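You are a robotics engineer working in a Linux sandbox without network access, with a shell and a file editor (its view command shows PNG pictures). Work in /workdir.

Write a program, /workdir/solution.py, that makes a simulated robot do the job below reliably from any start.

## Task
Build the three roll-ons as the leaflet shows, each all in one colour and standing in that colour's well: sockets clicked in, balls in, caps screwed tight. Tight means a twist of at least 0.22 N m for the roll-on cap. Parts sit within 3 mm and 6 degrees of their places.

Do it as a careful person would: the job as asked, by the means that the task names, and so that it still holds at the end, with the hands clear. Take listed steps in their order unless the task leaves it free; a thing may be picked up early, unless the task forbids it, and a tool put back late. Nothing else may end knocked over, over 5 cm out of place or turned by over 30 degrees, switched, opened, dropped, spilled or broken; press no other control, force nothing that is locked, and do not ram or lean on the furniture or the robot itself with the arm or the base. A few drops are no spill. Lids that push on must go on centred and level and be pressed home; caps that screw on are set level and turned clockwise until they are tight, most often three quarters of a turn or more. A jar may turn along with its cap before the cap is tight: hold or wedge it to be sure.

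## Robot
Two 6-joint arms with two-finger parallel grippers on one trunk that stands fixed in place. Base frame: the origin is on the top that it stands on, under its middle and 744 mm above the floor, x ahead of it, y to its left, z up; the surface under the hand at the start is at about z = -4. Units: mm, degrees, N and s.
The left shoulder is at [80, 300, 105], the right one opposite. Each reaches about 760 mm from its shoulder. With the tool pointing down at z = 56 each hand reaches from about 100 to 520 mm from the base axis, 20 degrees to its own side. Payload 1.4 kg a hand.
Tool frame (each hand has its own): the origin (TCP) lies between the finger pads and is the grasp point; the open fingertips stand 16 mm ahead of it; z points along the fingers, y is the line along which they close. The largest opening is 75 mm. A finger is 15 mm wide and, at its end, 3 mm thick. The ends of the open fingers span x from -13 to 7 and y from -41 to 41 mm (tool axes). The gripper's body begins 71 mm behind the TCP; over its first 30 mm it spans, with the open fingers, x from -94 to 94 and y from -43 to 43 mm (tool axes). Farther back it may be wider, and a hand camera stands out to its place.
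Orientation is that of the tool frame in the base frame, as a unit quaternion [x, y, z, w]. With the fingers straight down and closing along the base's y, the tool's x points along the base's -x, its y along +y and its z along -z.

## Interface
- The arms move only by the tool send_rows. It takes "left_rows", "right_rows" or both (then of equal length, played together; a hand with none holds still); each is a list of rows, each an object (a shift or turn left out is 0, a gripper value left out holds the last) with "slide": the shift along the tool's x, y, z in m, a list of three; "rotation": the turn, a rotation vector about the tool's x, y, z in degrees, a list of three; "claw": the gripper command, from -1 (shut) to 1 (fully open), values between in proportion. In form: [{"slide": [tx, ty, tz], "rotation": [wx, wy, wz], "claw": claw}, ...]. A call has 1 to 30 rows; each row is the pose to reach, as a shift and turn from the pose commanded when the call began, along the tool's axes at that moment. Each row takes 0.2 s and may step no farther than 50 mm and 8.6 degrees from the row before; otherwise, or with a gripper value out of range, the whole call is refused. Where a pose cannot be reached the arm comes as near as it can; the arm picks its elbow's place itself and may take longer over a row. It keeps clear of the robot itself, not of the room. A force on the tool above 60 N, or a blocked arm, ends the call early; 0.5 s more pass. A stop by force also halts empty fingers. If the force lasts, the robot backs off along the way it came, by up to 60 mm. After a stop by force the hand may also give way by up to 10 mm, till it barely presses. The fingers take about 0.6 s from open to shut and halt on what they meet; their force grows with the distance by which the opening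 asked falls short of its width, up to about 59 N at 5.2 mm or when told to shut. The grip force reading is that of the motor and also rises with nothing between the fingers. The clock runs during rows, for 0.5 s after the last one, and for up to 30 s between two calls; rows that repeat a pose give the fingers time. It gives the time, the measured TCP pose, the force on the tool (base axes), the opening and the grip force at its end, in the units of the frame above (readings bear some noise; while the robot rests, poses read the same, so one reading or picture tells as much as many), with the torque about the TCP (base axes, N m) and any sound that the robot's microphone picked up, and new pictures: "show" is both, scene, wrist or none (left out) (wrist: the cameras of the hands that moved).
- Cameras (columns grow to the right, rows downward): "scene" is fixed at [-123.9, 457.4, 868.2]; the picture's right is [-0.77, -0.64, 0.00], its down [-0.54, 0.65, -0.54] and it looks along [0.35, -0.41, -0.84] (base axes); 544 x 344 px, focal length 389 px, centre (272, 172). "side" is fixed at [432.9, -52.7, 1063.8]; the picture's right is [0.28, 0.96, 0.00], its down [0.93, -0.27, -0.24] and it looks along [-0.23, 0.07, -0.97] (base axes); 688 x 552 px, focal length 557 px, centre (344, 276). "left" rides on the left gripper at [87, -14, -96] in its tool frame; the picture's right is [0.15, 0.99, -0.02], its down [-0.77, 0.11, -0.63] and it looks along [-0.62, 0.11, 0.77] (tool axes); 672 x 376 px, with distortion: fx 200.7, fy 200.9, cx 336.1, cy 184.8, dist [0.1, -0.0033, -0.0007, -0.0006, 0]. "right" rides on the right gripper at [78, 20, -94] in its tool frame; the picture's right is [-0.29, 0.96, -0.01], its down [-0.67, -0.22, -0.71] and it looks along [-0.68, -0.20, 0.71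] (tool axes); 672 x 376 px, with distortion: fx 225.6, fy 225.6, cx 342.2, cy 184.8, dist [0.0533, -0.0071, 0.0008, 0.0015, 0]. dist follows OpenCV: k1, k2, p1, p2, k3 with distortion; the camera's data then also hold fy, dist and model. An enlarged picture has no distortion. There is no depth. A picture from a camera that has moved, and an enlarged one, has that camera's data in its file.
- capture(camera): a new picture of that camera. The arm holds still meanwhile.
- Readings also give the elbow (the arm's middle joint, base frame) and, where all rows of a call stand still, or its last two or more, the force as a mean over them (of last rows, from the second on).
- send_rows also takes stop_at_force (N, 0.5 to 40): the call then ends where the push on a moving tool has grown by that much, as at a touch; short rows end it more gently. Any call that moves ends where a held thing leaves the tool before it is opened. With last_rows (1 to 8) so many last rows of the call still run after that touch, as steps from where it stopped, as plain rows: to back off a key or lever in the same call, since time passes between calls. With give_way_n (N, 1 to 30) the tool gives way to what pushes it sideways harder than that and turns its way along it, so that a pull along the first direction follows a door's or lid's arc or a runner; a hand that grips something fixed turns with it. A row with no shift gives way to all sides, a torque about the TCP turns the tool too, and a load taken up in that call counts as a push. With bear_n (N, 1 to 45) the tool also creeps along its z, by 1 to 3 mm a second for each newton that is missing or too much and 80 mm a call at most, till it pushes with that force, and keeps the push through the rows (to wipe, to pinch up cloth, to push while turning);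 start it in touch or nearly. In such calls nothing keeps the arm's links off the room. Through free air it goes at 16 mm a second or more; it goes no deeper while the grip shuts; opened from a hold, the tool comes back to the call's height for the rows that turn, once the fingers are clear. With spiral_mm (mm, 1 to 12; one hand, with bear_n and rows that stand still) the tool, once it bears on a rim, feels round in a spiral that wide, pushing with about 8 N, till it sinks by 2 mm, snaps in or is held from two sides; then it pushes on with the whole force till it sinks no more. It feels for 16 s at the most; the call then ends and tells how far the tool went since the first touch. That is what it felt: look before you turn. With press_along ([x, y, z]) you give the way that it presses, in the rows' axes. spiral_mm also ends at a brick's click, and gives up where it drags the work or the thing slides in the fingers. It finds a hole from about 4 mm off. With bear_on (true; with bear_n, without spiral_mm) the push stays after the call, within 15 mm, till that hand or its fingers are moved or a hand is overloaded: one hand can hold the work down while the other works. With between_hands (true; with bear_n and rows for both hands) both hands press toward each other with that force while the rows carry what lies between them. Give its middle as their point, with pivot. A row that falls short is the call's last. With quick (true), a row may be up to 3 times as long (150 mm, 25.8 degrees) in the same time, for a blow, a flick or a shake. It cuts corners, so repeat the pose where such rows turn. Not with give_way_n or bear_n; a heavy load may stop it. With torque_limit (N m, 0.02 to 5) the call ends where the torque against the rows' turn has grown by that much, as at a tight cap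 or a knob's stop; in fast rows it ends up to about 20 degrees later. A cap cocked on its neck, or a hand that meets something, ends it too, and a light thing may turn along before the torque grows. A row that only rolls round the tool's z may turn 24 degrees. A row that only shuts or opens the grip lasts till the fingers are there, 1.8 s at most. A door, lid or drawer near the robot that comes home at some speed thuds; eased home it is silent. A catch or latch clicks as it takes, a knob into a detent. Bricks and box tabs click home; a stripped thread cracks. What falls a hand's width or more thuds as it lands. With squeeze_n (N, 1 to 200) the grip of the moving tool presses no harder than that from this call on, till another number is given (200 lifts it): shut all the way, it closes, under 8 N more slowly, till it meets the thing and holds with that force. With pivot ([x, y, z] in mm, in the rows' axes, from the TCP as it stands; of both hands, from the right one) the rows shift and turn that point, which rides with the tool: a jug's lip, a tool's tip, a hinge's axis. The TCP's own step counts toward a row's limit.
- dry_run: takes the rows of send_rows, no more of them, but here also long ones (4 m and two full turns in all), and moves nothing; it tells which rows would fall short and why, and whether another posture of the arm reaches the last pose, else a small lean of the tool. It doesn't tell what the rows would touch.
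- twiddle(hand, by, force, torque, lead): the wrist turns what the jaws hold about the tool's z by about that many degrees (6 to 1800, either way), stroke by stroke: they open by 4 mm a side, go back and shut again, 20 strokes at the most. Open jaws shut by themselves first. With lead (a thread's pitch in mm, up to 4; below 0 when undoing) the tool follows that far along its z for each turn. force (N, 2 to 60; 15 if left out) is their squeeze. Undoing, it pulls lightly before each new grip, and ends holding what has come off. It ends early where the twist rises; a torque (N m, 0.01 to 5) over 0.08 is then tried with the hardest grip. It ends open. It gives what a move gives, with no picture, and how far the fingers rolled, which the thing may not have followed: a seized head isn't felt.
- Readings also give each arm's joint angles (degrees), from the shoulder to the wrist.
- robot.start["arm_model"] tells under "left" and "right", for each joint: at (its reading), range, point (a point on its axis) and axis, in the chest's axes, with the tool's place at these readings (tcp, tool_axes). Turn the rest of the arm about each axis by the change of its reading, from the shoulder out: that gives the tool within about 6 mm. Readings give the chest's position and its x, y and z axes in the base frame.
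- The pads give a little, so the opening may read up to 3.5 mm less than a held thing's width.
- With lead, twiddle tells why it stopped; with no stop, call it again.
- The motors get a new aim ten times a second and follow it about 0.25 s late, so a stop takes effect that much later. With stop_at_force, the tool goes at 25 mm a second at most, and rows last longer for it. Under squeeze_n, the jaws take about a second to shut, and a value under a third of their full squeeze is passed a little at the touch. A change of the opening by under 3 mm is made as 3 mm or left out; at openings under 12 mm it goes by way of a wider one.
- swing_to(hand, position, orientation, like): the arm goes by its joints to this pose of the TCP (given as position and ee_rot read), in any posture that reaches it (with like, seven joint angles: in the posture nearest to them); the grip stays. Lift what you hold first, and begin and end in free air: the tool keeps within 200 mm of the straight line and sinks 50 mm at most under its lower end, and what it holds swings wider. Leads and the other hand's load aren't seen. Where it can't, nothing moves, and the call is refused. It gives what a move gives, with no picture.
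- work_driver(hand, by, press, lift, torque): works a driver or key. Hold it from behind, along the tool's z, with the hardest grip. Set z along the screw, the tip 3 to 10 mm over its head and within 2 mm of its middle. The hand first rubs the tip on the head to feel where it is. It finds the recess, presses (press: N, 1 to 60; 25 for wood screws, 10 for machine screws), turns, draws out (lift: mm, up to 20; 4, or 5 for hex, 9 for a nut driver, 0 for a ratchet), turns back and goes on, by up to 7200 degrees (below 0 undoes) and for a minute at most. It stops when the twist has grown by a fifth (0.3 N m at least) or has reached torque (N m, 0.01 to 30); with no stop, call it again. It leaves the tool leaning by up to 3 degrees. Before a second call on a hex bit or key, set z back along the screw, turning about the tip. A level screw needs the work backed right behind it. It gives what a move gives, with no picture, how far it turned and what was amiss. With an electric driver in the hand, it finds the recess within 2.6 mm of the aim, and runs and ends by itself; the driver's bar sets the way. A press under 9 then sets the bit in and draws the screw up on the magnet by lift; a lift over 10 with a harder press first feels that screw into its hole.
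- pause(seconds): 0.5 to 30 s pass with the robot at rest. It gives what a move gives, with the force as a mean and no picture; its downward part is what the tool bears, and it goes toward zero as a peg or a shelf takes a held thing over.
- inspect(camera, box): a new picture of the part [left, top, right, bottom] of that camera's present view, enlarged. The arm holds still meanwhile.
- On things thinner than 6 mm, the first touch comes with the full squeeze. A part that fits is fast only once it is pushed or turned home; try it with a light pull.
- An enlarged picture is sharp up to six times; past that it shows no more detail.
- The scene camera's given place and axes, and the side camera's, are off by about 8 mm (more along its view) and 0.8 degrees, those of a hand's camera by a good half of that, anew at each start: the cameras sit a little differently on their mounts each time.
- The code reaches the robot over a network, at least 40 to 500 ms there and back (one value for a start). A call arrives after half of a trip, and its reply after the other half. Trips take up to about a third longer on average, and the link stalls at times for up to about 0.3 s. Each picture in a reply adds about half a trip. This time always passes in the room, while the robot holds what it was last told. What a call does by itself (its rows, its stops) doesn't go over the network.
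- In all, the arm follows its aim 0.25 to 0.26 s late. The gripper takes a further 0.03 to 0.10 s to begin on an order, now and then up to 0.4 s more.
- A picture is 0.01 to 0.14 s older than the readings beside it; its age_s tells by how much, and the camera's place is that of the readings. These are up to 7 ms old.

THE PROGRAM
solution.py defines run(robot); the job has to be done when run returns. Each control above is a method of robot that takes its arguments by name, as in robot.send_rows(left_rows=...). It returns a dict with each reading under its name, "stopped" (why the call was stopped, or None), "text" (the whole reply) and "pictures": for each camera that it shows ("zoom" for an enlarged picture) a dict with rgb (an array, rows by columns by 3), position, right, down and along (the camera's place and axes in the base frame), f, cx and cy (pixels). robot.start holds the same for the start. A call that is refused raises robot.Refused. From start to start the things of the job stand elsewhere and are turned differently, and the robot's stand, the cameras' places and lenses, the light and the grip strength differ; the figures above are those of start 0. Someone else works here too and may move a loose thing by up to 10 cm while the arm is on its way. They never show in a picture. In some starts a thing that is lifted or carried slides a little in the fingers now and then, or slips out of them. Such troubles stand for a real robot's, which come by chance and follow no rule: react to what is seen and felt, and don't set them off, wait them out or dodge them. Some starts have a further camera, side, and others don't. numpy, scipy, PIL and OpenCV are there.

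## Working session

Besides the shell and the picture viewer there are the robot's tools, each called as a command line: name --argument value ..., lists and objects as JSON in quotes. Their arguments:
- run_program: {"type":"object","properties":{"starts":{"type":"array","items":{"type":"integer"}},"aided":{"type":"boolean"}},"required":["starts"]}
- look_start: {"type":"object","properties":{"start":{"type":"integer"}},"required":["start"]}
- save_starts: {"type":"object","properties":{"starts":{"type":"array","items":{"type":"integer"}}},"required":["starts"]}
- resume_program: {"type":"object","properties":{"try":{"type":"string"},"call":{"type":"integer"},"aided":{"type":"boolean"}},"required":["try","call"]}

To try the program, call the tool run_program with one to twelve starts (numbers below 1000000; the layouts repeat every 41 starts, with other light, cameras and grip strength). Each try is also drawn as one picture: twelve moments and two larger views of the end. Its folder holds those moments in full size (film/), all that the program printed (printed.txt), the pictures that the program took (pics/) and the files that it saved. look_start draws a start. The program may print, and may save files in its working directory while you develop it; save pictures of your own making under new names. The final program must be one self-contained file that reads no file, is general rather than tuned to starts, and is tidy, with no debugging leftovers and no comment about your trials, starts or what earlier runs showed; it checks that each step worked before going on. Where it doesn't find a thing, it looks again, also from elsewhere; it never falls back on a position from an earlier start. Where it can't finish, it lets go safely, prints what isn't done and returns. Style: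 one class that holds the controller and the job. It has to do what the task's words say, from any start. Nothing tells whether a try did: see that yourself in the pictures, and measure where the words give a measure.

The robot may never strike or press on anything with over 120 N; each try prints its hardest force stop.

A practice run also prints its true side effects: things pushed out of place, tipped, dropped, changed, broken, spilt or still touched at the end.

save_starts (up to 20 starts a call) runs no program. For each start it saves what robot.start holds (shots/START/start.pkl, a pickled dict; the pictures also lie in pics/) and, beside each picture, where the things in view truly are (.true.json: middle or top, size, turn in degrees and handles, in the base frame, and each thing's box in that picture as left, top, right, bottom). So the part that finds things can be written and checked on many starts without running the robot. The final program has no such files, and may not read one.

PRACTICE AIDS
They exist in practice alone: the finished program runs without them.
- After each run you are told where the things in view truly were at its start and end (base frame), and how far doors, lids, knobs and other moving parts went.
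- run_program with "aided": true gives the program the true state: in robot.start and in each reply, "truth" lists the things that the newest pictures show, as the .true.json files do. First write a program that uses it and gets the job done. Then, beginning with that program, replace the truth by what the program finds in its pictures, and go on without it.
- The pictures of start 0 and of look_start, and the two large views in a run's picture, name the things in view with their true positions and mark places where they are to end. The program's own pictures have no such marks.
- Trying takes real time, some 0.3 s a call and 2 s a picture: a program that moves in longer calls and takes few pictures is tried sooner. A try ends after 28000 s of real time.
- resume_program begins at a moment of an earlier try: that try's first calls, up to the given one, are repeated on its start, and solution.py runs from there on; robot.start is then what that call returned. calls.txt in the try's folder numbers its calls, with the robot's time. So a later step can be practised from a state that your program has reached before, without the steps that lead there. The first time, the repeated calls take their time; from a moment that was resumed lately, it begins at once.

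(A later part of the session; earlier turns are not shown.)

```bash
cd /workdir && sed -n 1,340p src/d_job.py
```

```text
    # ---- Finding the things ----

    def other(self, arm):
        return self.arms[arm is self.arms[0]]

    def survey(self):
        """Finds all parts, and calibrates each arm by viewing them in different postures."""
        for arm in self.arms:
            self.anchor(arm)
            self.travel(arm, self.lookout(arm, 0, 190), 75)
        for arm in self.arms:
            for bearing, distance, lean, roll in LOOKOUTS:
                self.travel(arm, self.lookout(arm, arm.side * bearing * DEG, distance, lean * DEG,
                                              arm.side * roll * DEG, 125 if lean else 150))
                self.look(arm)
            self.park(arm)
        self.search(self.parts)

    def visit(self, point, beyond):
        """Holds the nearer arm's hand some way beyond a point, to look at it. Gives that arm."""
        arm = min(self.arms, key=lambda arm: norm(point - arm.points[0]))
        distance = np.clip(norm((point - arm.points[0])[:2]) + beyond, 165, 410)
        self.park(self.other(arm))
        self.travel(arm, self.lookout(arm, self.bearing(arm, point), distance))
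        return arm

    def scan(self, arm, parts, post):
        """Looks for some parts, then more closely at stray patches of their colours by a post."""
        strays = sorted(self.look(arm).strays, key=lambda stray: norm(stray[1] - post))
        for colour, spot in strays[:3]:
            if norm(spot - post) < 130 and any(p.colour == colour and not p.on for p in parts):
                self.look(arm, spot)

    def search(self, parts, near=None):
        """Looks about, first near a place, till the given parts are found."""
        posts = [np.array([x, y, self.table]) for y in (450, 250, 60, -100, -280, -450)
                 for x in (200, 320, 440)]
        if near is not None:
            posts = [near] + sorted(posts, key=lambda post: norm(post - near))
        for post in [None] + posts:
            if post is not None:
                self.scan(self.visit(post, -30), parts, post)
            for part in parts:
                for beyond in (20, -40, 60):
                    if part.on and not self.is_found(part):
                        self.look(self.visit(self.middle(part), beyond), part)
            if all(map(self.is_found, parts)):
                return
        raise RuntimeError("not found: " + ", ".join(
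            f"{p.colour} {p.kind}" for p in parts if not self.is_found(p)))

    def find(self, part, target=None):
        """Finds a lost part, which may have come down on what takes it."""
        if not part.on and target and part.last_place is not None and norm(
                (part.last_place - self.middle(target))[:2]) < 45:
            self.put_on(part, target)
            self.attempt(self.check_seat, self.visit(self.middle(part), 40), part)
        self.search([part], part.last_place)

    def lose(self, part):
        part.last_place, part.on, part.home = self.middle(part), None, False

    # ---- Planning ----

    def hand_points(self, arm, opening, load=None):
        """Points on the gripper, its camera and its load, in the tool frame."""
        mix = np.array([[1, 0], [0.5, 0.5], [0, 1]])
        points = [(np.kron(np.kron(mix[:2], mix), mix) @ hand_blocks(opening)).reshape(-1, 3),
                  carry(arm.mount, [(x, y, z) for x in (-14, 14) for y in (-14, 14)
                                    for z in (-24, 2)])]
        for part in self.stack(load) if load else ():
            local = inv(self.where(arm)) @ self.where(part)
            points += [carry(local, revolve(corner[:2] * self.size, np.arange(12) * np.pi / 6))
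                       for corner in SHAPES[part.kind]]
        return np.vstack(points)

    def obstacles(self, *skipped):
        """A function that gives the least room between some points and the things around."""
        parts = [p for p in self.placed("table") if p not in skipped]
        middles = np.array([self.middle(p) for p in parts])[:, None]
        axes = np.array([self.where(p)[:3, 2] for p in parts])[:, None]
        radii, halves = self.size * np.array(
            [(54 if p.kind == "well" else RADIUS[p.kind], HEIGHT[p.kind] / 2) for p in parts]).T

        def room(points):
            off = points - middles
            along = (off * axes).sum(2)
            side = np.sqrt(np.maximum((off * off).sum(2) - along ** 2, 0)) - radii[:, None]
            over = np.abs(along) - halves[:, None]
            gap = np.where((side > 0) & (over > 0), np.hypot(side, over), np.maximum(side, over))
            return min(gap.min(), points[:, 2].min() - self.table - TRAY_FLOOR)
        return room

    def headroom(self, arm, q):
        """The room between an arm and the wall, its own shoulder, or the leaflet, which leans
        back behind the parts."""
        middles = np.array([self.middle(p) for p in self.placed() if p.on == "table"])
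        foot = middles[np.abs(middles[:, 1] - middles[:, 1].mean()) < 220, 0].max() + 60
        normal = np.array([np.cos(25 * DEG), 0, -np.sin(25 * DEG)])
        leaflet = np.r_[normal, normal @ (max(foot, self.where(arm, q)[0, 3] + 70), 0, self.table)]
        shoulder = norm(self.camera(arm, q)[0][:2, 3] - arm.points[0, :2]) - 112
        return min(self.gap_to(arm.wall, arm, q) - 5, self.gap_to(leaflet, arm, q), shoulder)

    def grip_on(self, kind, lean, roll):
        """The tool's pose that grips a part, in the part's frame."""
        attitude = turn(UP * roll) @ turn((0, np.pi - lean, 0))
        fit = FITS[kind]
        return pose(attitude, UP * fit.grip * self.size - attitude @ (-1, 0, fit.ahead))

    def grasp_pose(self, arm, kind, frame, lean, roll):
        """The tool's pose that grips a part standing at a frame."""
        height = UP * FITS[kind].grip * self.size
        foot = carry(frame, height) - height
        return pose(turn(UP * self.bearing(arm, foot)), foot) @ self.grip_on(kind, lean, roll)

    def width(self, part):
        return 2 * RADIUS[part.kind] * self.size

    def best_roll(self, arm, part, frame, lean, rise, room, push=0, sweep=0):
        """The (merit, roll) of the best grip on a part at a frame. From there the tool must be
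        able to rise, to push down and to turn clockwise by a sweep."""
        body, merits = self.hand_points(arm, self.width(part) + 16), np.full(len(ROLLS), -np.inf)
        for index, roll in enumerate(ROLLS):
            tool = self.grasp_pose(arm, part.kind, frame, lean, roll)
            low, high = (self.solve(arm, raised(tool, height), 3 * DEG, 1) for height in (0, rise))
            if low is None or high is None:
                continue
            aim = low + self.push(arm, low, frame[:3, 3], -UP * push)
            gap = min(self.headroom(arm, low),
                      *(room(carry(raised(tool, height), body)) for height in (0, 12, 30)))
            ease = min(self.leeway(arm, aim) / DEG, 15) / 5 + min(high[2] / DEG, 55) / 8
            if gap > 0 and self.leeway(arm, aim) > DEG and low[1] > -25 * DEG:
                strain = 1.5 * max(np.abs(aim - low).max() / DEG - 16, 0)
                merits[index] = min(gap, 8) + min(gap, 16) + ease - strain - 2 * abs(roll)
        count = int(round(sweep / (ROLLS[0] - ROLLS[1]))) + 1
        return max((merits[first:first + count].min(), ROLLS[first])
                   for first in range(len(ROLLS) - count + 1))

    def best_setting(self, arm, part, colour, lean, loose):
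        """The (merit, roll) for setting a part in its place, loosely or to drive it home."""
        fit, kind, there = FITS[part.kind], part.kind, self.where(self.part("well", colour))
        while kind != "well":
            there, kind = raised(there, FITS[kind].seat * self.size), FITS[kind].on
        room = self.obstacles(part, *self.stack(self.part("bottle", colour)))
        return self.best_roll(arm, part, there, lean, (fit.mouth - fit.seat) * self.size + 6, room,
                              *(() if loose else (fit.push, fit.sweep)))

    def plan(self, part, target):
        """Chooses the arm and the grip for a part. Where that grip cannot also drive it home,
        the part is to be set loosely and taken anew."""
        under = self.stack(self.part("bottle", target.colour)) if part.on is target else []
        room = self.obstacles(part, *under)
        ways = [True] if part.threaded else [False]
        if FITS[part.kind].push and part.on is not target:
            ways.append(True)
        best = Record(merit=-np.inf)
        for loose, lean, arm in product(ways, np.arange(0, 65, 8) * DEG, self.arms):
            merit = -7 * lean - 12 * lean ** 2 - 12 * loose - 6 * part.tried[arm.name, lean]
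            merit -= 15 * (arm.side * self.middle(part)[1] < -160)
            merit -= 45 * max(lean - 24 * DEG, 0) * (len(ways) > 1 and not loose)
            if merit + 2 * BEST_MERIT < best.merit:
                continue
            setting, last_roll = self.best_setting(arm, part, target.colour, lean, loose)
            merit += setting
            for first in np.array([0, 15, 30, 45]) * DEG if part.kind == "ball" else (lean,):
                if merit + BEST_MERIT - 7 * first > best.merit:
                    taking, roll = self.best_roll(arm, part, self.where(part), first, 30, room)
                    if merit + taking - 7 * first > best.merit:
                        best = Record(merit=merit + taking - 7 * first, arm=arm, take=(first, roll),
                                      lean=lean, roll=last_roll, loose=loose, target=target)
        if best.merit == -np.inf:
            raise RuntimeError("no arm reaches both places")
        part.tried[best.arm.name, best.lean] += 1
        return best

    def meeting(self, arm, bottle):
        """Where one hand best offers a roll-on to the other, and that one's grip on the bottle."""
        helper, side = self.other(arm), arm.side
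        axis = turn(UP * side * 30 * DEG) @ (0, side * np.cos(18 * DEG), np.sin(18 * DEG))
        across = unit(np.cross(axis, UP))
        hold = pose(turn(UP * -side * 45 * DEG) @ turn((0, -70 * DEG, 0)), UP * 24 * self.size)
        grips = [(arm, self.grip_on("cap", 0, roll * DEG)) for roll in (-75, 0, 75)]
        grips += [(arm, inv(self.where(bottle)) @ self.where(arm)),
                  (helper, hold), (helper, backed(hold, 60))]
        best = -np.inf, None
        for y in range(-160, 161, 20):
            frame = pose(np.c_[np.cross(across, axis), across, axis], (360, y, self.table + 235))
            qs = [(hand, self.solve(hand, frame @ grip, rounds=1)) for hand, grip in grips]
            if all(q is not None for _, q in qs):
                merit = min(min(self.leeway(hand, q) / DEG, 160 - q[2] / DEG,
                                self.gap_to(hand.wall, hand, q) / 2) for hand, q in qs)
                if merit > best[0]:
                    best = merit, frame
        if best[1] is None:
            raise RuntimeError("the hands cannot meet")
        return best[1], hold

    def ball_press(self, ball):
        """The arm and the tool's pose in which the fingertips best straddle a ball's top."""
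        centre, room = self.middle(ball), self.obstacles(ball, ball.on)
        arms = sorted(self.arms, key=lambda arm: norm(centre - arm.points[0]))
        for lean, arm, roll in product(np.arange(0, 41, 4) * DEG, arms, (90 * DEG, -90 * DEG)):
            tool = backed(pose(self.attitude(arm, centre, lean, 0) @ turn(UP * roll), centre),
                          16 + 13 * self.size)
            low, high = self.solve(arm, tool), self.solve(arm, raised(tool, 8))
            if (low is not None and high is not None and self.headroom(arm, low) > 0
                    and room(carry(tool, self.hand_points(arm, 22))) > 8
                    and self.leeway(arm, low + self.push(arm, low, centre, -UP * 45)) > DEG):
                return arm, tool
        raise RuntimeError("no arm can press on it")

    # ---- Handling ----

    def close_on(self, arm, part, goal):
        """Brings the open fingers round a part, to the pose that goal() gives, and shuts them."""
        expected = self.middle(part)
        self.follow(arm, self.line(arm, goal()))
        self.check_place(arm, part, expected, *self.stack(part.on if part.threaded else part))
        for within in (1.3, 2.2, 3.0):
            self.settle(arm, goal(), within)
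            if norm((goal() - self.where(arm))[:3, 3]) < within + 1.7:
                break
        else:
            raise RuntimeError("the fingers did not get round it")
        local = inv(self.where(arm)) @ self.where(part)
        self.grip(arm, 0, squeeze_n=FITS[part.kind].squeeze)
        if not -6 < arm.opening - self.width(part) < 3:
            raise RuntimeError("the grip missed it")
        local[1, 3] -= carry(local, UP * FITS[part.kind].grip * self.size)[1]
        return self.where(arm) @ local

    def check_place(self, arm, part, expected, *subjects):
        """Looks, and makes sure that a part is still where it was expected."""
        def is_there(*subjects):
            view, placed = self.look(arm, *subjects), self.placed()
            if part.kind == "well" and not part.seen and any(well.seen for well in self.wells()):
                return self.fill(view, self.scene(view, placed), [placed.index(part)])[0] < 0.4
            return part.seen
        if not (is_there(*subjects) or is_there(*() if subjects else (part,))):
            self.follow(arm, self.line(arm, backed(self.where(arm), 25)))
            if not (is_there(part) or is_there()):
                self.miss(part)
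        if norm(self.middle(part) - expected) > 9:
            raise RuntimeError("something has been moved")

    def miss(self, part):
        """Gives up the place of an unseen part, or that of the lowest unseen part under it.
        A well cannot have moved alone, but its bottle can."""
        while part.on in self.parts and not part.on.seen:
            part = part.on
        if part.kind == "well" and sum(well.seen for well in self.wells()) == 2:
            part = self.stack(part)[:2][-1]
        if part.on not in self.arms:
            self.lose(part)
        raise RuntimeError(f"the {part.colour} {part.kind} is not to be seen")

    def check_hold(self, arm):
        if arm.opening < self.width(self.held(arm)) - 9:
            raise RuntimeError("it slipped out")

    def take(self, part):
        """Grips a part as planned."""
        def grasp():
            return self.grasp_pose(arm, part.kind, self.where(part), *part.plan.take)
        arm, clear = part.plan.arm, (HEIGHT[part.kind] - FITS[part.kind].grip) * self.size + 28
        self.park(self.other(arm), part)
        self.travel(arm, self.solve_near(arm, raised(grasp(), clear)), self.width(part) + 18)
        self.check_place(arm, part, self.middle(part))
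        self.settle(arm, raised(grasp(), clear - 4), 3.5, 2)
        frame = self.close_on(arm, part, grasp)
        if part.on == "table":
            self.vacant.append((part.kind, self.where(part)))
        self.put(part, arm, frame, (1.5, 0.6, 1.5), 3)

    def lift(self, arm, part):
        self.follow(arm, self.line(arm, raised(self.where(arm), 25)))
        self.check_hold(arm)
        self.look(arm, part)

    def fitting_pose(self, arm, part, seat, height, attitude):
        """The tool's pose, in about an attitude, that has its part a height over a seat."""
        local = inv(self.where(arm)) @ self.where(part)
        point = UP * RADIUS["ball"] * self.size * (part.kind == "ball")
        place, lever = seat[:3, 3] + point + UP * height, carry(local, point)
        if part.kind != "ball":
            attitude = turn_between(attitude @ local[:3, 2], UP) @ attitude
        reached = self.where(arm, self.solve_near(arm, pose(attitude, place - attitude @ lever)))
        return pose(reached[:3, :3], place - reached[:3, :3] @ lever)

    def offset(self, part, target):
        """Where a part's foot is from its seat, in the seat's axes, and its tilt."""
        frame = inv(self.seat(part.kind, target)[0]) @ self.where(part)
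        if part.kind == "ball":
            centre = UP * RADIUS["ball"] * self.size
            return carry(frame, centre) - centre, 0.0
        return frame[:3, 3], np.arccos(min(frame[2, 2], 1))

    def is_set(self, part, target):
        """Whether a part sits squarely on what takes it, loosely or home."""
        fit, (off, tilt) = FITS[part.kind], self.offset(part, target)
        return (norm(off[:2]) < 3 and tilt < 6 * DEG
                and -4 < off[2] < (fit.rest - fit.seat) * self.size + 6)

    def line_up(self, arm, part, target):
        """Brings the held part just over the part that takes it. Gives a function for the
        tool's pose that has it at a height over its seat."""
        def above(height):
            return self.fitting_pose(arm, part, self.seat(part.kind, target)[0], height, attitude)
        fit, well, handle = FITS[part.kind], self.part("well", target.colour), self.stack(part)[-1]
        mouth, expected = (fit.mouth - fit.seat) * self.size, self.middle(well)
        merit, roll = self.best_setting(arm, handle, well.colour, handle.plan.lean,
                                        handle.plan.loose or handle.threaded)
        attitude = self.attitude(arm, expected, handle.plan.lean,
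                                 roll if merit > -np.inf else handle.plan.roll)
        upright = (above(0) @ inv(self.where(arm)) @ self.where(part))[2, 2] > 0.998
        if merit == -np.inf and part.kind != "ball" and not upright:
            self.put_back(arm)
            raise RuntimeError("its place is out of reach in this grip")
        self.park(self.other(arm))
        self.travel(arm, self.solve_near(arm, above(mouth + 16)))
        for attempt in range(6):
            self.check_hold(arm)
            self.check_place(arm, well, expected, *self.stack(part), *self.stack(well))
            off, tilt = self.offset(part, target)
            if attempt and norm(off[:2]) < fit.within + 0.15 * (attempt - 1) and tilt < 1.5 * DEG:
                break
            goal = above(mouth + 4)
            self.follow(arm, self.line(arm, goal))
            self.settle(arm, goal, fit.within)
        if norm(off[:2]) > 5:
            raise RuntimeError("it cannot be lined up")
        return above

    def push(self, arm, q, point, force):
        """The joint offsets by which the tool exerts a force at a point."""
        tool, axes, points = self.forward(arm, q + self.state[arm.joints_at[0]])
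        error = self.where(arm, q) @ inv(tool)
        axes, points = axes @ error[:3, :3].T, carry(error, points)
        return np.cross(axes, point - points) @ force / 1000 / STIFFNESS
```

```bash
cd /workdir && sed -n 340,660p src/d_job.py; cat src/e_run.py src/m0.py src/m8.py
```

```text
    def bear(self, arm, q, point, forces):
        """Aims at the joint angles q and presses down at a point, ever harder, till it snaps."""
        self.heard = ""
        for force in forces:
            offsets = self.push(arm, q, point, -UP * force)
            aim = q + arm.bias + offsets * min(1, 18.5 * DEG / np.abs(offsets).max())
            stopped = self.attempt(self.command, arm, list(np.linspace(arm.aim_q, aim, 4)[1:]))
            if stopped or "snap" in self.heard:
                break

    def release(self, arm, retreat):
        """Stops pushing, opens the fingers and moves the tool to the pose retreat(tool)."""
        self.relax(arm)
        self.grip(arm, arm.opening + 16)
        self.follow(arm, self.line(arm, retreat(self.where(arm))))

    def check_seat(self, arm, part):
        """Looks at how a part sits on what takes it, and notes whether it is home."""
        self.check_place(arm, part, self.middle(part), part.on, *self.stack(part))
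        if not self.is_set(part, part.on):
            raise RuntimeError("it sits askew")
        self.pin(part.at[[0, 1, 3, 4]], [0.3, 0.3, 0.4 * DEG, 0.4 * DEG])
        if part.kind != "cap" and self.offset(part, part.on)[0][2] < FITS[part.kind].proud:
            part.home = True
            self.pin(part.at[2:3], [0.3])

    def set_down(self, arm, part, target):
        """Sets the held part on what takes it."""
        fit, above = FITS[part.kind], self.line_up(arm, part, target)
        height = 12 if part.kind == "ball" else (fit.rest - fit.seat) * self.size - 3
        self.follow(arm, self.line(arm, above(height), 4), free=False)
        self.check_hold(arm)
        if self.offset(part, target)[0][2] > height + 9:
            raise RuntimeError("it does not go on")

    def drive(self, arm, part, target):
        """Starts a set cap on its thread or presses a set socket in, if the grip allows.
        All but a started cap are then let go."""
        fit, self.heard = FITS[part.kind], ""
        if part.kind == "cap" and not part.plan.loose:
            self.twist(arm, self.where(target), -fit.sweep - 10 * DEG, PITCH, free=False,
                       load=(self.middle(part), -UP * fit.push))
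            self.relax(arm)
            self.lift_roll_on(arm, part)
            return
        if part.kind == "socket" and not part.plan.loose:
            goal = self.fitting_pose(arm, part, self.seat(part.kind, target)[0], 0,
                                     self.where(arm)[:3, :3])
            self.bear(arm, self.solve_near(arm, goal), self.middle(part),
                      np.r_[10, 20, 28:fit.push + 1:6.5])
        self.put_on(part, target, "snap" in self.heard)
        self.release(arm, lambda tool: raised(tool, 45))
        self.check_seat(arm, part)

    def put_back(self, arm):
        """Sets the held part down where a part was taken from."""
        part = self.held(arm)
        handle, room, best = self.stack(part)[-1], self.obstacles(), Record(merit=-np.inf)
        rise = (inv(self.where(part)) @ self.where(handle))[2, 3]
        for kind, frame in self.vacant:
            if (kind == "ball") == (part.kind == "ball") and all(
                    norm((self.middle(p) - frame[:3, 3])[:2]) > 52 * self.size
                    for p in self.placed("table")):
                merit, roll = self.best_roll(arm, handle, raised(frame, rise), handle.plan.take[0],
                                             20, room)
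                if merit > best.merit:
                    best = Record(merit=merit, roll=roll, place=frame[:3, 3])
        if best.merit == -np.inf:
            raise RuntimeError("there is no room to put it down")
        attitude = self.attitude(arm, best.place, handle.plan.take[0], best.roll)
        goal = self.fitting_pose(arm, part, pose(place=best.place), 0, attitude)
        self.travel(arm, self.solve_near(arm, raised(goal, 12)))
        self.follow(arm, self.line(arm, raised(goal, -2), 4), free=False)
        self.put(part, "table", pose(place=best.place), (3, 3, 0.5), 0.3)
        self.release(arm, lambda tool: raised(tool, 45))

    def press_ball(self, ball):
        """Presses a ball into its socket with the fingertips."""
        arm, tool = self.ball_press(ball)
        tool = pose(place=-self.middle(ball)) @ tool

        def above(height):
            return pose(place=self.middle(ball) + UP * height) @ tool
        self.park(self.other(arm))
        self.travel(arm, self.solve_near(arm, above(16)))
        for forces in ((9, 19, 29), (12, 26, 37, 46), (15, 35, 48, 56)):
            self.grip(arm, 22 * self.size, squeeze_n=200)
            for height in (6, 4):
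                self.check_place(arm, ball, self.middle(ball), ball, ball.on)
                self.settle(arm, above(height), 1.0)
            self.follow(arm, self.line(arm, above(-2), 4), free=False)
            self.bear(arm, self.solve_near(arm, above(-5)), self.middle(ball), forces)
            self.release(arm, lambda _: above(18))
            self.check_seat(arm, ball)
            if ball.home:
                return
        raise RuntimeError("it does not go in")

    # ---- Screwing ----

    def twist(self, arm, frame, angle, lead, **options):
        """Screws the tool along a frame's z, by an angle or as far as it can. Gives the angle."""
        tool, path, done = self.where(arm), [], 0.0
        for step in np.linspace(0, angle, int(abs(angle) / (5.5 * DEG)) + 2)[1:]:
            q = self.solve(arm, screwed(tool, frame, step, lead))
            if q is None or abs(q[5]) > 112 * DEG:
                break
            path, done = path + [q], step
        if path:
            self.follow(arm, path, **options)
        return done

    def lift_roll_on(self, arm, cap):
        """Lifts a cap that is started on its thread, and makes sure that the bottle comes too."""
        bottle = self.part("bottle", cap.colour)
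        base, stood = bottle.on, self.where(bottle)
        self.follow(arm, self.line(arm, raised(self.where(arm), 34), 6), free=False)
        self.check_hold(arm)
        view, frame = self.photograph(arm, (bottle, cap)), self.where(cap)
        if_left = self.agreement(view, cap.colour)
        forward = unit(np.cross(self.where(arm)[:3, 1], frame[:3, 2]))
        frame[:3, :2] = np.c_[forward, np.cross(frame[:3, 2], forward)]
        height = FITS["cap"].seat if cap.home else FITS["cap"].rest - 2
        self.put(bottle, arm, backed(frame, height * self.size), (1.5, 1.5, 2), 2)
        self.put(cap, bottle, frame, (0.2, 0.2, 1.2), 0.3)
        if self.agreement(view, cap.colour) < if_left:
            self.put(cap, arm, frame, (1.5, 1.5, 1.5), 3)
            self.put(bottle, base, stood, (0.5, 0.5, 0.5), 0.5)
            cap.threaded = cap.home = False
            raise RuntimeError("the thread has not caught")
        cap.threaded, bottle.home = True, False
        self.look(arm, bottle, cap)

    def hand_over(self, arm, bottle):
        """Lets the other hand grip the bottle of a roll-on that is held by its cap."""
        helper, (frame, hold) = self.other(arm), self.meeting(arm, bottle)
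        self.park(helper)
        self.travel(arm, self.solve_near(arm, frame @ inv(self.where(bottle)) @ self.where(arm)))
        self.doubt(bottle.at, (1.5, 0.2, 1.5, DEG, 3 * DEG, DEG))
        self.check_hold(arm)
        self.look(arm, *self.stack(bottle))
        self.travel(helper, self.solve_near(helper, backed(self.where(bottle) @ hold, 60)), 72)
        self.doubt(helper.base_at, (3, 3, 2, 0.4 * DEG, 0.4 * DEG, 0))
        self.look(helper, *self.stack(bottle))
        self.settle(helper, backed(self.where(bottle) @ hold, 55), 5, 1)
        self.close_on(helper, bottle, lambda: self.where(bottle) @ hold)
        self.put(bottle, helper, self.where(bottle), (1, 1, 1), 2)

    def regrip(self, arm, cap, lean, roll):
        """Takes a new grip on the cap of the roll-on that the other hand holds."""
        def rolled():
            local = inv(self.where(cap)) @ self.where(arm)
            return np.arctan2(-local[0, 1], local[1, 1])
        self.relax(arm)
        self.grip(arm, self.width(cap) + 20)
        self.doubt(cap.on.at, (1.5, 0.5, 1.5, DEG, 3 * DEG, DEG))
        if not self.settle(arm, self.where(cap) @ self.grip_on("cap", 0, rolled()), 5, 0):
            self.look(arm, cap.on, cap)
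            self.follow(arm, self.line(arm, self.where(cap) @ self.grip_on("cap", 0, rolled())))
        self.twist(arm, self.where(cap), roll - rolled(), 0)
        grip = self.grip_on("cap", lean, rolled())
        self.check_hold(cap.on.on)
        self.close_on(arm, cap, lambda: self.where(cap) @ grip)

    def twist_between(self, arm, bottle):
        """The twist on the cap, as the mean of what both arms feel."""
        axis, middle = self.where(bottle)[:3, 2], self.middle(bottle)
        felt = [(hand.torque + np.cross(self.where(hand)[:3, 3] - middle, hand.force) / 1000) @ axis
                for hand in (arm, self.other(arm))]
        return (felt[0] - felt[1]) / 2

    def turn_left(self, cap):
        """How far a cap has yet to be turned, judged by its height on the held bottle."""
        self.doubt(cap.at[2], 1.0)
        self.look(cap.on.on, cap.on, cap)
        return max(self.offset(cap, cap.on)[0][2] / PITCH * 2 * np.pi, 0)

    def turn_home(self, arm, bottle):
        """Turns a cap by small steps; says whether it got tight within the wrist's range. Where
        the pads slip, the twist stays a little lower for many steps."""
        firm = hard = 0
        while self.twist(arm, self.where(bottle), -4 * DEG, 0, free=False):
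            felt = self.twist_between(arm, bottle)
            firm += felt > FIRM
            hard += felt > TIGHT
            if hard >= 2 or firm >= 16:
                return True
        return False

    def tighten(self, arm, cap):
        """Screws a cap down in strokes, and the last bit by small steps till it is tight."""
        def stroke():
            self.twist(arm, self.where(bottle), 35 * DEG - left, PITCH, free=False,
                       torque_limit=2 * TIGHT)
        bottle, left = cap.on, self.turn_left(cap)
        for _ in range(7):
            self.regrip(arm, cap, 0, min(left / 2 + 50 * DEG, 130 * DEG))
            first = arm.q[5]
            if left > 45 * DEG:
                self.attempt(stroke)
            tight = left - abs(arm.q[5] - first) < 45 * DEG and self.turn_home(arm, bottle)
            self.state[cap.at[2]] -= min(abs(arm.q[5] - first), left) / (2 * np.pi) * PITCH
            left = self.turn_left(cap)
            if tight and left / (2 * np.pi) * PITCH < FITS["cap"].proud:
                cap.home = True
                return
        raise RuntimeError("the cap does not get tight")

    def finish(self, cap):
        """A bottle spins in its well, so the other hand holds it while its cap is screwed tight.
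        Then the roll-on goes back into the well."""
        arm, bottle = cap.plan.arm, cap.on
        if not cap.home:
            if bottle.on is arm:
                self.hand_over(arm, bottle)
            self.tighten(arm, cap)
        self.take_back(cap)
        self.set_down(arm, bottle, self.part("well", cap.colour))
        self.drive(arm, bottle, self.part("well", cap.colour))

    def take_back(self, cap):
        arm, bottle = cap.plan.arm, cap.on
        if bottle.on is not arm:
            self.regrip(arm, cap, cap.plan.lean, 0)
            self.put(bottle, arm, self.where(bottle), (1, 1, 1), 2)
            self.release(self.other(arm), lambda tool: backed(tool, 60))

    # ---- The job ----

    def subject(self, kind, colour):
        """The part for a step. Any ball will do, but once chosen it stays with its socket."""
        if kind != "ball":
            return self.part(kind, colour)
        socket = self.part("socket", colour)
        return max((p for p in self.parts if p.kind == "ball"
                    and (p.plan is None or p.plan.target is socket)),
                   key=lambda p: (p.plan is not None, self.is_found(p)))

    def advance(self, kind, colour):
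        """Does the next thing that a step needs, from whatever state it is in."""
        part, target = self.subject(kind, colour), self.part(FITS[kind].on, colour)
        bottle, cap = self.part("bottle", colour), self.part("cap", colour)
        if cap.threaded:
            part, target = cap, bottle
        for any_colour in COLOURS:
            self.find(self.part("well", any_colour))
        self.find(bottle, self.part("well", colour))
        self.find(part, target)
        if part.kind == "ball" and part.on is target:
            self.press_ball(part)
            return
        is_set = part.on is target and (part is cap or self.is_set(part, target))
        if (bottle if cap.threaded else part).on not in self.arms:
            self.empty_hands()
            part.plan = self.plan(part, target)
            self.take(part)
            if cap.threaded:
                self.lift_roll_on(cap.on, cap)
            elif is_set:
                self.look(part.on, part, target)
            else:
                self.lift(part.on, part)
        if not cap.threaded:
            if not is_set:
                self.set_down(part.on, part, target)
            self.drive(part.on, part, target)
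        if cap.threaded:
            self.finish(cap)

    def recover(self):
        """After a mishap: notes what has left the fingers, and frees the hands that are empty."""
        for arm in self.arms:
            part = self.held(arm)
            if part and arm.opening < self.width(part) - 9:
                self.lose(part)
            if self.held(arm):
                self.relax(arm)
            elif any(norm(self.middle(p) - self.where(arm)[:3, 3]) < 45 for p in self.placed()):
                retreat = backed if self.held(self.other(arm)) else raised
                self.release(arm, lambda tool: retreat(tool, 45))

    def empty_hands(self):
        for arm in self.arms:
            if self.held(arm):
                handle = self.stack(self.held(arm))[-1]
                if handle.threaded:
                    self.take_back(handle)
                self.put_back(handle.plan.arm)

    def attempt(self, action, *arguments):
        """Runs an action and gives what went wrong, if anything did."""
        try:
            action(*arguments)
        except (RuntimeError, self.robot.Refused) as trouble:
            return str(trouble)
        return None

    def run(self):
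        steps, tries, troubles = list(product(FITS, COLOURS)), Counter(), {}
        self.attempt(self.survey)
        while True:
            undone = [step for step in steps if not self.subject(*step).home]
            stuck = {colour for kind, colour in undone if tries[kind, colour] >= TRIES}
            step = next((step for step in undone if step[1] not in stuck), None)
            if step is None:
                break
            tries[step] += 1
            troubles[step] = self.attempt(self.advance, *step)
            if troubles[step]:
                self.attempt(self.recover)
                if tries[step] >= TRIES:
                    self.attempt(self.empty_hands)
        for arm in self.arms:
            self.attempt(self.park, arm)
        for kind, colour in undone:
            why = troubles.get((kind, colour)) or "it is not home"
            print(f"Not done: the {kind} of the {colour} roll-on ({why}).")


def run(robot):
    RollOnJob(robot).run()
def main(s):
    s.run();s.report();s.say('DONE' if all(p.home for p in s.parts[3:]) else 'NOT DONE')
_lu=Dev.line_up
def line_up(s,arm,part,target):
    done=s.__dict__.setdefault('dropped',[]);key=(part.kind,target.colour,part.kind=='bottle' and s.part('cap',target.colour).home)
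    above=_lu(s,arm,part,target)
    if key not in done:
        done.append(key)
        if key[:2]==('cap','pink'): s.lose(target);raise RuntimeError('TEST lose bottle')
        if key[:2]==('ball','blue'): s.lose(s.part('well','blue'));raise RuntimeError('TEST lose well')
        if key[1]=='green':
            s.say('TEXT DROP',s.nm(part));s.grip(arm,arm.opening+12);s.grip(arm,0)
    return above
Dev.line_up=line_up
def main(s):
    s.robot.errs=-8
    s.run();s.report();s.say('DONE' if all(p.home for p in s.parts[3:]) else 'NOT DONE')
```

```bash
cd /workdir && cat src/b_arm.py
```

```text
class RollOnJob:
    """Controller and job. A step that goes wrong raises RuntimeError and is tried again."""

    def __init__(self, robot):
        self.robot = robot
        self.state, self.cover = np.zeros(0), np.zeros((0, 0))
        self.size_at = self.unknowns([0.07], [0.94])[0]
        self.table_at = self.unknowns([6.0], [-4.0])[0]
        self.arms = [self.make_arm(name) for name in ("left", "right")]
        self.parts = [self.make_part(kind, "white" if kind == "ball" else colour)
                      for kind in SHAPES for colour in COLOURS]
        self.heard, self.vacant = "", []
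        self.read(robot.start)
        for arm in self.arms:
            arm.aim = self.forward(arm, arm.q)[0]
            arm.view = self.make_view(robot.start["pictures"][arm.name])
            arm.mount = inv(arm.aim) @ arm.view.pose
            tool, moves = self.frame(arm)
            rows = moves[:3] + np.cross(moves[3:].T, tool[:3, 3]).T
            self.state, self.cover = self.weigh(self.state, rows / 5, np.zeros(3))

    # ---- What is known about the arms and the parts ----

    def unknowns(self, spreads, values=0.0):
        """Adds unknowns to the filter and returns their indices."""
        count, new = len(self.state), len(spreads)
        self.state = np.r_[self.state, np.zeros(new) + values]
        self.cover = np.diag(np.r_[np.diag(self.cover), np.square(spreads)])
        return count + np.arange(new)

    def forget(self, at, spreads, values=0.0):
        self.state[at] = values
        self.cover[at, :] = self.cover[:, at] = 0
        self.doubt(at, spreads)

    def doubt(self, at, spreads):
        self.cover[at, at] += np.square(spreads)

    def weigh(self, prior, rows, errors):
        """One step of the iterated filter, for errors and their rows in units of their noise."""
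        weight = rows.T @ rows
        cover = np.linalg.solve(np.eye(len(prior)) + self.cover @ weight, self.cover)
        cover = (cover + cover.T) / 2
        return prior + cover @ (weight @ (self.state - prior) - rows.T @ errors), cover

    def pin(self, at, noise, values=0.0):
        """Weighs in that some unknowns have the given values."""
        rows = np.eye(len(self.state))[at] / np.c_[noise]
        self.state, self.cover = self.weigh(self.state, rows, (self.state[at] - values) / noise)

    @property
    def size(self):
        return self.state[self.size_at]

    @property
    def table(self):
        return self.state[self.table_at]

    def make_arm(self, name):
        model, chest = self.robot.start["arm_model"][name], self.robot.start["chest position"]
        axes = Rotation.from_matrix(np.transpose(model["tool_axes"])).as_matrix()
        arm = Record(name=name, zero=np.array(model["at"])[JOINTS] * DEG,
                     limits=np.array(model["range"])[JOINTS].T * DEG,
                     points=np.array(model["point"])[JOINTS] + chest,
                     axes=unit(np.array(model["axis"])[JOINTS]),
                     tool=pose(axes, np.add(model["tcp"], chest)),
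                     bias=np.zeros(6), drag=DRAG.copy(), way=np.zeros(6), play=np.zeros(6))
        square = np.array([0, 20, 80, 80, 90, 0]) * DEG
        arm.tool, arm.axes, arm.points = self.forward(arm, square)
        arm.zero = square
        arm.side = np.sign(arm.points[0, 1])
        arm.speckles, arm.wall = [], np.array([0, arm.side, 0, np.inf])
        arm.base_at = self.unknowns([15, 15, 8, 0.8 * DEG, 0.8 * DEG, 0])
        # Each joint's error: constant, by weight, by angle and by the side of its play.
        arm.joints_at = self.unknowns(DEG * np.r_[0.6, 1, 1, 4, 3, 4, 0, 0.2, 0.3, 0.5, 0.5, 0.3,
                                                  [0.4] * 6, [0.12] * 6]).reshape(4, 6)
        arm.rest_at = self.unknowns([0] * 6)
        arm.mount_at = self.unknowns([4, 4, 7] + [0.5 * DEG] * 3)
        return arm

    def make_part(self, kind, colour):
        """A part is on nothing (not found), on "table", on an arm or on another part."""
        return Record(kind=kind, colour=colour, number=len(self.state), on=None, lie=np.eye(3),
                      seen=False, first_eye=None, last_place=None, plan=None, threaded=False,
                      home=False, tried=Counter(), at=self.unknowns([0] * 6))

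    def part(self, kind, colour):
        return next(p for p in self.parts if p.kind == kind and p.colour == colour)

    def wells(self):
        return [p for p in self.parts if p.kind == "well" and p.on]

    def held(self, arm):
        return next((p for p in self.parts if p.on is arm), None)

    def stack(self, part):
        """A part and all that sits on it, but for what a cap covers."""
        above = [p for p in self.parts if p.on is part]
        return [part] + (self.stack(above[-1]) if above else [])

    def placed(self, *bases):
        """The parts on the table and in the hands, or on some of these."""
        return [p for root in self.parts if root.on in (bases or ("table", *self.arms))
                for p in self.stack(root)]

    def shifted(self, frame, moves, at):
        """A frame moved by six of the unknowns, and how it moves with all of them."""
        out = frame @ pose(turn(self.state[at[3:]]), self.state[at[:3]])
        moves[:3, at[:3]] += frame[:3, :3]
        moves[:, at[3:]] += screws(frame[:3, :3].T, out[:3, 3])
        return out, moves

    def frame(self, thing, q=None):
        """The true pose of a tool or a part, and how it moves with the unknowns."""
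        if thing not in self.arms:
            frame, moves = self.shifted(*self.seat(thing.kind, thing.on), thing.at)
            return frame @ pose(thing.lie), moves
        q = thing.q if q is None else q
        tool, axes, points = self.forward(thing, q)
        middles = np.array([points[0], (points[1] + points[2]) / 2, (points[2] + points[3]) / 2,
                            points[4], points[5], carry(tool, (-40, 0, -100))])
        weights = np.triu(np.tile([0, 14, 10, 4.5, 4, 7], (6, 1))) / 1000
        levers = weights @ middles - weights.sum(1)[:, None] * points
        causes = np.array([np.ones(6), np.cross(levers, axes)[:, 2], q - thing.zero, thing.play])
        base, moves = self.shifted(pose(place=points[0]), np.zeros((6, len(self.state))),
                                   thing.base_at)
        base = base @ pose(place=-points[0])
        tool, axes, points = self.forward(thing, q + (causes * self.state[thing.joints_at]).sum(0))
        moves[:, thing.joints_at] = screws(axes @ base[:3, :3].T,
                                           carry(base, points))[:, None] * causes
        return self.shifted(base @ tool, moves, thing.rest_at)

    def seat(self, kind, on):
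        """The pose from which a part's place counts, and how it moves with the unknowns."""
        if on is None:
            raise RuntimeError(f"the place of a {kind} is not known")
        if on in self.arms:
            return self.frame(on)
        if on == "table":
            moves = np.zeros((6, len(self.state)))
            moves[2, self.table_at] = 1
            return pose(place=UP * self.table), moves
        frame, moves = self.frame(on)
        moves[:3, self.size_at] += frame[:3, 2] * FITS[kind].seat
        return frame @ pose(place=UP * FITS[kind].seat * self.size), moves

    def camera(self, arm, q=None):
        tool, moves = self.frame(arm, q)
        return self.shifted(tool @ arm.mount, moves, arm.mount_at)

    def where(self, thing, q=None):
        return self.frame(thing, q)[0]

    def middle(self, part):
        return carry(self.where(part), UP * HEIGHT[part.kind] * self.size / 2)

    def put(self, part, on, frame, spreads, tilt):
        """Notes that a part is now on something else, at about the given pose."""
        if part.kind == "ball":
            centre = UP * RADIUS["ball"] * self.size
            frame, tilt = pose(place=carry(frame, centre) - centre), 0
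            spreads = np.multiply(spreads, on not in self.parts)
        local = inv(self.seat(part.kind, on)[0]) @ frame
        part.on, part.lie = on, local[:3, :3]
        self.forget(part.at, np.r_[spreads, [tilt * DEG] * 3], np.r_[local[:3, 3], 0, 0, 0])

    def put_on(self, part, target, sunk=False):
        """Notes that a part now rests on what takes it, or has sunk into it."""
        fit, play = FITS[part.kind], 0.5 if part.kind == "cap" else 2
        height = 0 if sunk else (fit.rest - fit.seat) * self.size
        self.put(part, target, raised(self.seat(part.kind, target)[0], height), (play, play, 4),
                 2 * play)

    # ---- Kinematics ----

    @staticmethod
    def forward(arm, q):
        """The tool's pose and the joints' axes and points, as the motors have them."""
        chain, axes, points = np.eye(4), [], []
        for axis, point, angle in zip(arm.axes, arm.points, q - arm.zero):
            axes.append(chain[:3, :3] @ axis)
            points.append(carry(chain, point))
            rotation = turn(axis * angle)
            chain = chain @ pose(rotation, point - rotation @ point)
        return chain @ arm.tool, np.array(axes), np.array(points)

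    @staticmethod
    def backward(arm, goal):
        """The joint angles for a pose as the motors have it, or None if it is too far."""
        wrist = np.r_[arm.points[5, :2], arm.points[4, 2]]
        motion = goal @ inv(arm.tool)
        x, y, z = carry(motion, wrist) - arm.points[0]
        swing = np.arctan2(y, x)
        rest = turn(-swing * UP) @ motion[:3, :3]
        pitch, roll = np.arctan2(rest[0, 2], rest[2, 2]), np.arctan2(rest[1, 0], rest[1, 1])
        base, shoulder, elbow, fourth, wrist = (p[2] + 1j * p[0] for p in (*arm.points[:4], wrist))
        span = base + z + 1j * np.hypot(x, y) - (wrist - fourth) * np.exp(1j * pitch) - shoulder
        upper, fore = elbow - shoulder, fourth - elbow
        bend = (abs(span) ** 2 - abs(upper) ** 2 - abs(fore) ** 2) / (2 * abs(upper * fore))
        if abs(bend) > 0.95:
            return None
        third = np.arccos(bend) - np.angle(fore / upper)
        second = np.angle(span / (upper + fore * np.exp(1j * third)))
        angles = [swing, second, third, pitch - second - third,
                  -np.arcsin(np.clip(rest[1, 2], -1, 1)), roll]
        return arm.zero + np.sign(arm.axes.sum(1)) * angles

    def solve(self, arm, goal, margin=1.5 * DEG, rounds=3):
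        """The joint readings at which the tool truly has a pose, or None."""
        aim = goal
        q = self.backward(arm, aim)
        for _ in range(rounds):
            if q is not None:
                aim = aim @ inv(self.where(arm, q)) @ goal
                q = self.backward(arm, aim)
        if q is None or self.leeway(arm, q) < margin:
            return None
        return q

    @staticmethod
    def leeway(arm, q):
        """How far the joints are from their ends and the wrist from its dead point."""
        return min((q - arm.limits[0]).min(), (arm.limits[1] - q).min(),
                   72 * DEG - abs(q[4] - 90 * DEG))

    @staticmethod
    def bearing(arm, point):
        return np.arctan2(point[1] - arm.points[0, 1], point[0] - arm.points[0, 0])

    def attitude(self, arm, point, lean, roll):
        """Fingers down, leant away from the arm's base, then turned about the vertical."""
        heading = turn(UP * (self.bearing(arm, point) + roll))
        return heading @ turn((0, -lean, 0)) @ np.diag([-1.0, 1.0, -1.0])

    def solve_near(self, arm, goal):
        """Like solve, but the tool leans outward and draws in as far as the reach demands."""
        heading = turn(UP * self.bearing(arm, goal[:3, 3]))
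        for step in range(60):
            lean = turn(-heading[:, 1] * min(step, 25) * 2 * DEG)
            place = goal[:3, 3] - heading[:, 0] * max(step - 10, 0) * 4
            q = self.solve(arm, pose(lean @ goal[:3, :3], place), rounds=2)
            if q is not None:
                return q
        raise RuntimeError("a pose is out of reach")

    # ---- Moving ----

    def read(self, reply):
        self.heard += reply["text"]
        for arm in self.arms:
            q = np.array(reply[arm.name + "_joint angles"])[JOINTS] * DEG
            tool, axes, points = self.forward(arm, q)
            rows = np.cross(axes, tool[:3, 3] - points).T
            arm.q = q + rows.T @ np.linalg.solve(rows @ rows.T + 200 ** 2 * np.eye(3),
                                                 reply[arm.name + "_position"] - tool[:3, 3])
            arm.opening = reply[arm.name + "_grip_width"]
            arm.force = np.array(reply[arm.name + "_ft_force"])
            arm.torque = np.array(reply[arm.name + "_torque"])

    def anchor(self, arm):
        """Sets the commanded pose, from which all rows count, to where the tool is."""
        arm.aim_q = np.clip(arm.q, arm.limits[0] + DEG, arm.limits[1] - DEG)
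        arm.aim = self.forward(arm, arm.aim_q)[0]
        try:
            self.read(self.robot.swing_to(
                hand=arm.name, position=arm.aim[:3, 3].tolist(),
                orientation=Rotation.from_matrix(arm.aim[:3, :3]).as_quat().tolist(),
                like=np.insert(arm.q / DEG, 2, 0).tolist()))
        except self.robot.Refused:
            pass

    def divide(self, arm, path, step, angle):
        """The joint path after its first entry, in pieces of at most step and angle."""
        tools, out = [self.forward(arm, q)[0] for q in path], []
        for a, b, here, there in zip(path, path[1:], tools, tools[1:]):
            motion = inv(here) @ there
            count = max(norm(motion[:3, 3]) / step, norm(turn_vector(motion[:3, :3])) / angle,
                        np.abs(b - a).max() / (1.3 * angle))
            out += list(np.linspace(a, b, int(count) + 2)[1:])
        return out

    def command(self, arm, aims, opening=None, **options):
        """Sends the motors through the given joint aims."""
        aims = [np.clip(q, arm.limits[0] + 0.5 * DEG, arm.limits[1] - 0.5 * DEG) for q in aims]
        aims = self.divide(arm, [arm.aim_q] + aims, 42, 7.5 * DEG)
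        grip = {} if opening is None else {"claw": float(np.clip(opening / 37.5 - 1, -1, 1))}
        for first in range(0, len(aims), 30):
            rows, origin = [], inv(arm.aim)
            for q in aims[first:first + 30]:
                motion = origin @ self.forward(arm, q)[0]
                rows.append({"slide": (motion[:3, 3] / 1000).tolist(),
                             "rotation": (turn_vector(motion[:3, :3]) / DEG).tolist(), **grip})
            reply = self.robot.send_rows(**{arm.name + "_rows": rows}, **options)
            self.read(reply)
            arm.aim_q, arm.aim = q, self.forward(arm, q)[0]
            if reply["stopped"] or "out of reach" in reply["text"]:
                self.anchor(arm)
                raise RuntimeError(reply["stopped"] or "the arm fell short")

    def follow(self, arm, path, free=True, load=None, **options):
        """Moves along a joint path, leading each joint by its friction, which free moves teach.
        A load is a point and the force to exert there."""
        start = last = arm.q
        aims = []
        for q in self.divide(arm, [start] + list(path), 32, 6 * DEG):
            arm.way = np.clip(arm.way + (q - last) / (0.05 * DEG), -1, 1)
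            offsets = self.push(arm, q, *load) if load else 0
            aims.append(q + arm.bias + arm.way * arm.drag + offsets)
            last = q
        self.command(arm, aims + aims[-1:], **options)
        far = np.abs(last - start) > 2 * DEG
        arm.play = np.where(far, arm.way, np.clip(arm.play + (arm.q - start) / (0.2 * DEG), -1, 1))
        if free:
            short = np.clip(last - arm.q, -DEG, DEG)
            if far.any():
                arm.bias += 0.8 * short
                arm.drag += 0.1 * arm.way * short + 0.1 * (DRAG - arm.drag)
            else:
                arm.bias += 0.4 * short
                arm.drag += 0.4 * arm.way * short
            arm.bias = np.clip(arm.bias, -2.5 * DEG, 2.5 * DEG)
            arm.drag = np.clip(arm.drag, 0.3 * DRAG, 2.2 * DRAG)

    def line(self, arm, goal, piece=10):
        """The joint path that takes the tool straight to a pose."""
        here = self.where(arm)
        shift, swing = goal[:3, 3] - here[:3, 3], turn_vector(goal[:3, :3] @ here[:3, :3].T)
        count = int(max(norm(shift) / piece, norm(swing) / (5.5 * DEG)))
        return [self.solve_near(arm, pose(turn(swing * t) @ here[:3, :3], here[:3, 3] + shift * t))
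                for t in np.linspace(0, 1, count + 2)[1:]]

    def settle(self, arm, goal, within, tries=3):
        """Corrects the tool's pose till it is near enough; says whether it is."""
        for left in range(tries, -1, -1):
            here = self.where(arm)
            off = norm((goal[:3, 3] - here[:3, 3]) * (1, 1, 0.5))
            if off < within and norm(turn_vector(goal[:3, :3] @ here[:3, :3].T)) < DEG:
                return True
            if left:
                self.follow(arm, self.line(arm, goal))
        return False

    def grip(self, arm, opening, **options):
        self.command(arm, [arm.aim_q] * 2, opening, **options)

    def relax(self, arm):
        """Lets the arm stop pushing on whatever it touches."""
        arm.way = np.zeros(6)
        self.attempt(self.command, arm, list(np.linspace(arm.aim_q, arm.q + arm.bias, 4)[1:]))

    def gap_to(self, plane, arm, q):
        """The room between a plane (normal and offset) and an arm's hand, wrist and elbow."""
        tool, (read, _, points) = self.where(arm, q), self.forward(arm, q)
        hand = carry(tool, self.hand_points(arm, 70)) @ plane[:3]
        joints = carry(tool @ inv(read), points[2:]) @ plane[:3] + 55
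        return plane[3] - max(hand.max(), joints.max())

    def shun_wall(self, arm, q):
        """The joint angles q, swung inward as far as the wall demands."""
        for _ in range(40):
            if self.gap_to(arm.wall, arm, q) > 20:
                break
            q = q - np.eye(6)[0] * arm.side * arm.axes[0, 2] * 2 * DEG
        return q

    def climb(self, arm, q, floor):
        """The joint path from q straight up till the hand and its load are above a height."""
        tool, body, path = self.where(arm, q), self.hand_points(arm, 75, self.held(arm)), [q]
        for height in range(12, 240, 12):
            if carry(self.where(arm, path[-1]), body)[:, 2].min() >= floor:
                break
            path.append(self.solve_near(arm, raised(tool, height)))
        return path[:-1:2] + path[-1:]

    def travel(self, arm, q, opening=None):
        """Goes up, across above all the parts, and down to the joint angles q."""
        tops = [self.middle(p)[2] + HEIGHT[p.kind] * self.size / 2 for p in self.placed("table")]
        floor = max(tops + [self.table + 78]) + 14
        body = self.hand_points(arm, 75, self.held(arm))
        for more in (0, 10, 20, 40):
            out, back = self.climb(arm, arm.q, floor + more), self.climb(arm, q, floor + more)
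            count = int(np.abs(back[-1] - out[-1]).max() / (7.5 * DEG)) + 2
            across = [self.shun_wall(arm, mid)
                      for mid in np.linspace(out[-1], back[-1], count)[1:-1]]
            if all(carry(self.where(arm, mid), body)[:, 2].min() > floor - 4 for mid in across):
                break
        if opening is not None and abs(opening - arm.opening) > 3:
            if len(out) > 1:
                self.follow(arm, out[1:])
            out = []
            self.grip(arm, opening)
        self.follow(arm, out[1:] + across + back[::-1])

    def park(self, arm, *parts):
        """Draws an arm back and turns it away from the holder and from the given parts."""
        away = max([arm.side * self.bearing(arm, self.middle(part)) + 45 * DEG
                    for part in (*self.wells(), *parts)] + [0])
        q = self.lookout(arm, arm.side * away, 165)
        if np.abs(q - arm.q).max() > 8 * DEG:
            self.travel(arm, q)

    def lookout(self, arm, bearing, distance, lean=0.0, roll=0.0, height=155):
        heading = turn(UP * np.clip(bearing, -70 * DEG, 70 * DEG))
        place = np.r_[arm.points[0, :2], self.table] + heading @ (distance, 0, height)
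        goal = pose(self.attitude(arm, place, lean, roll), place)
        return self.shun_wall(arm, self.solve_near(arm, goal))
```

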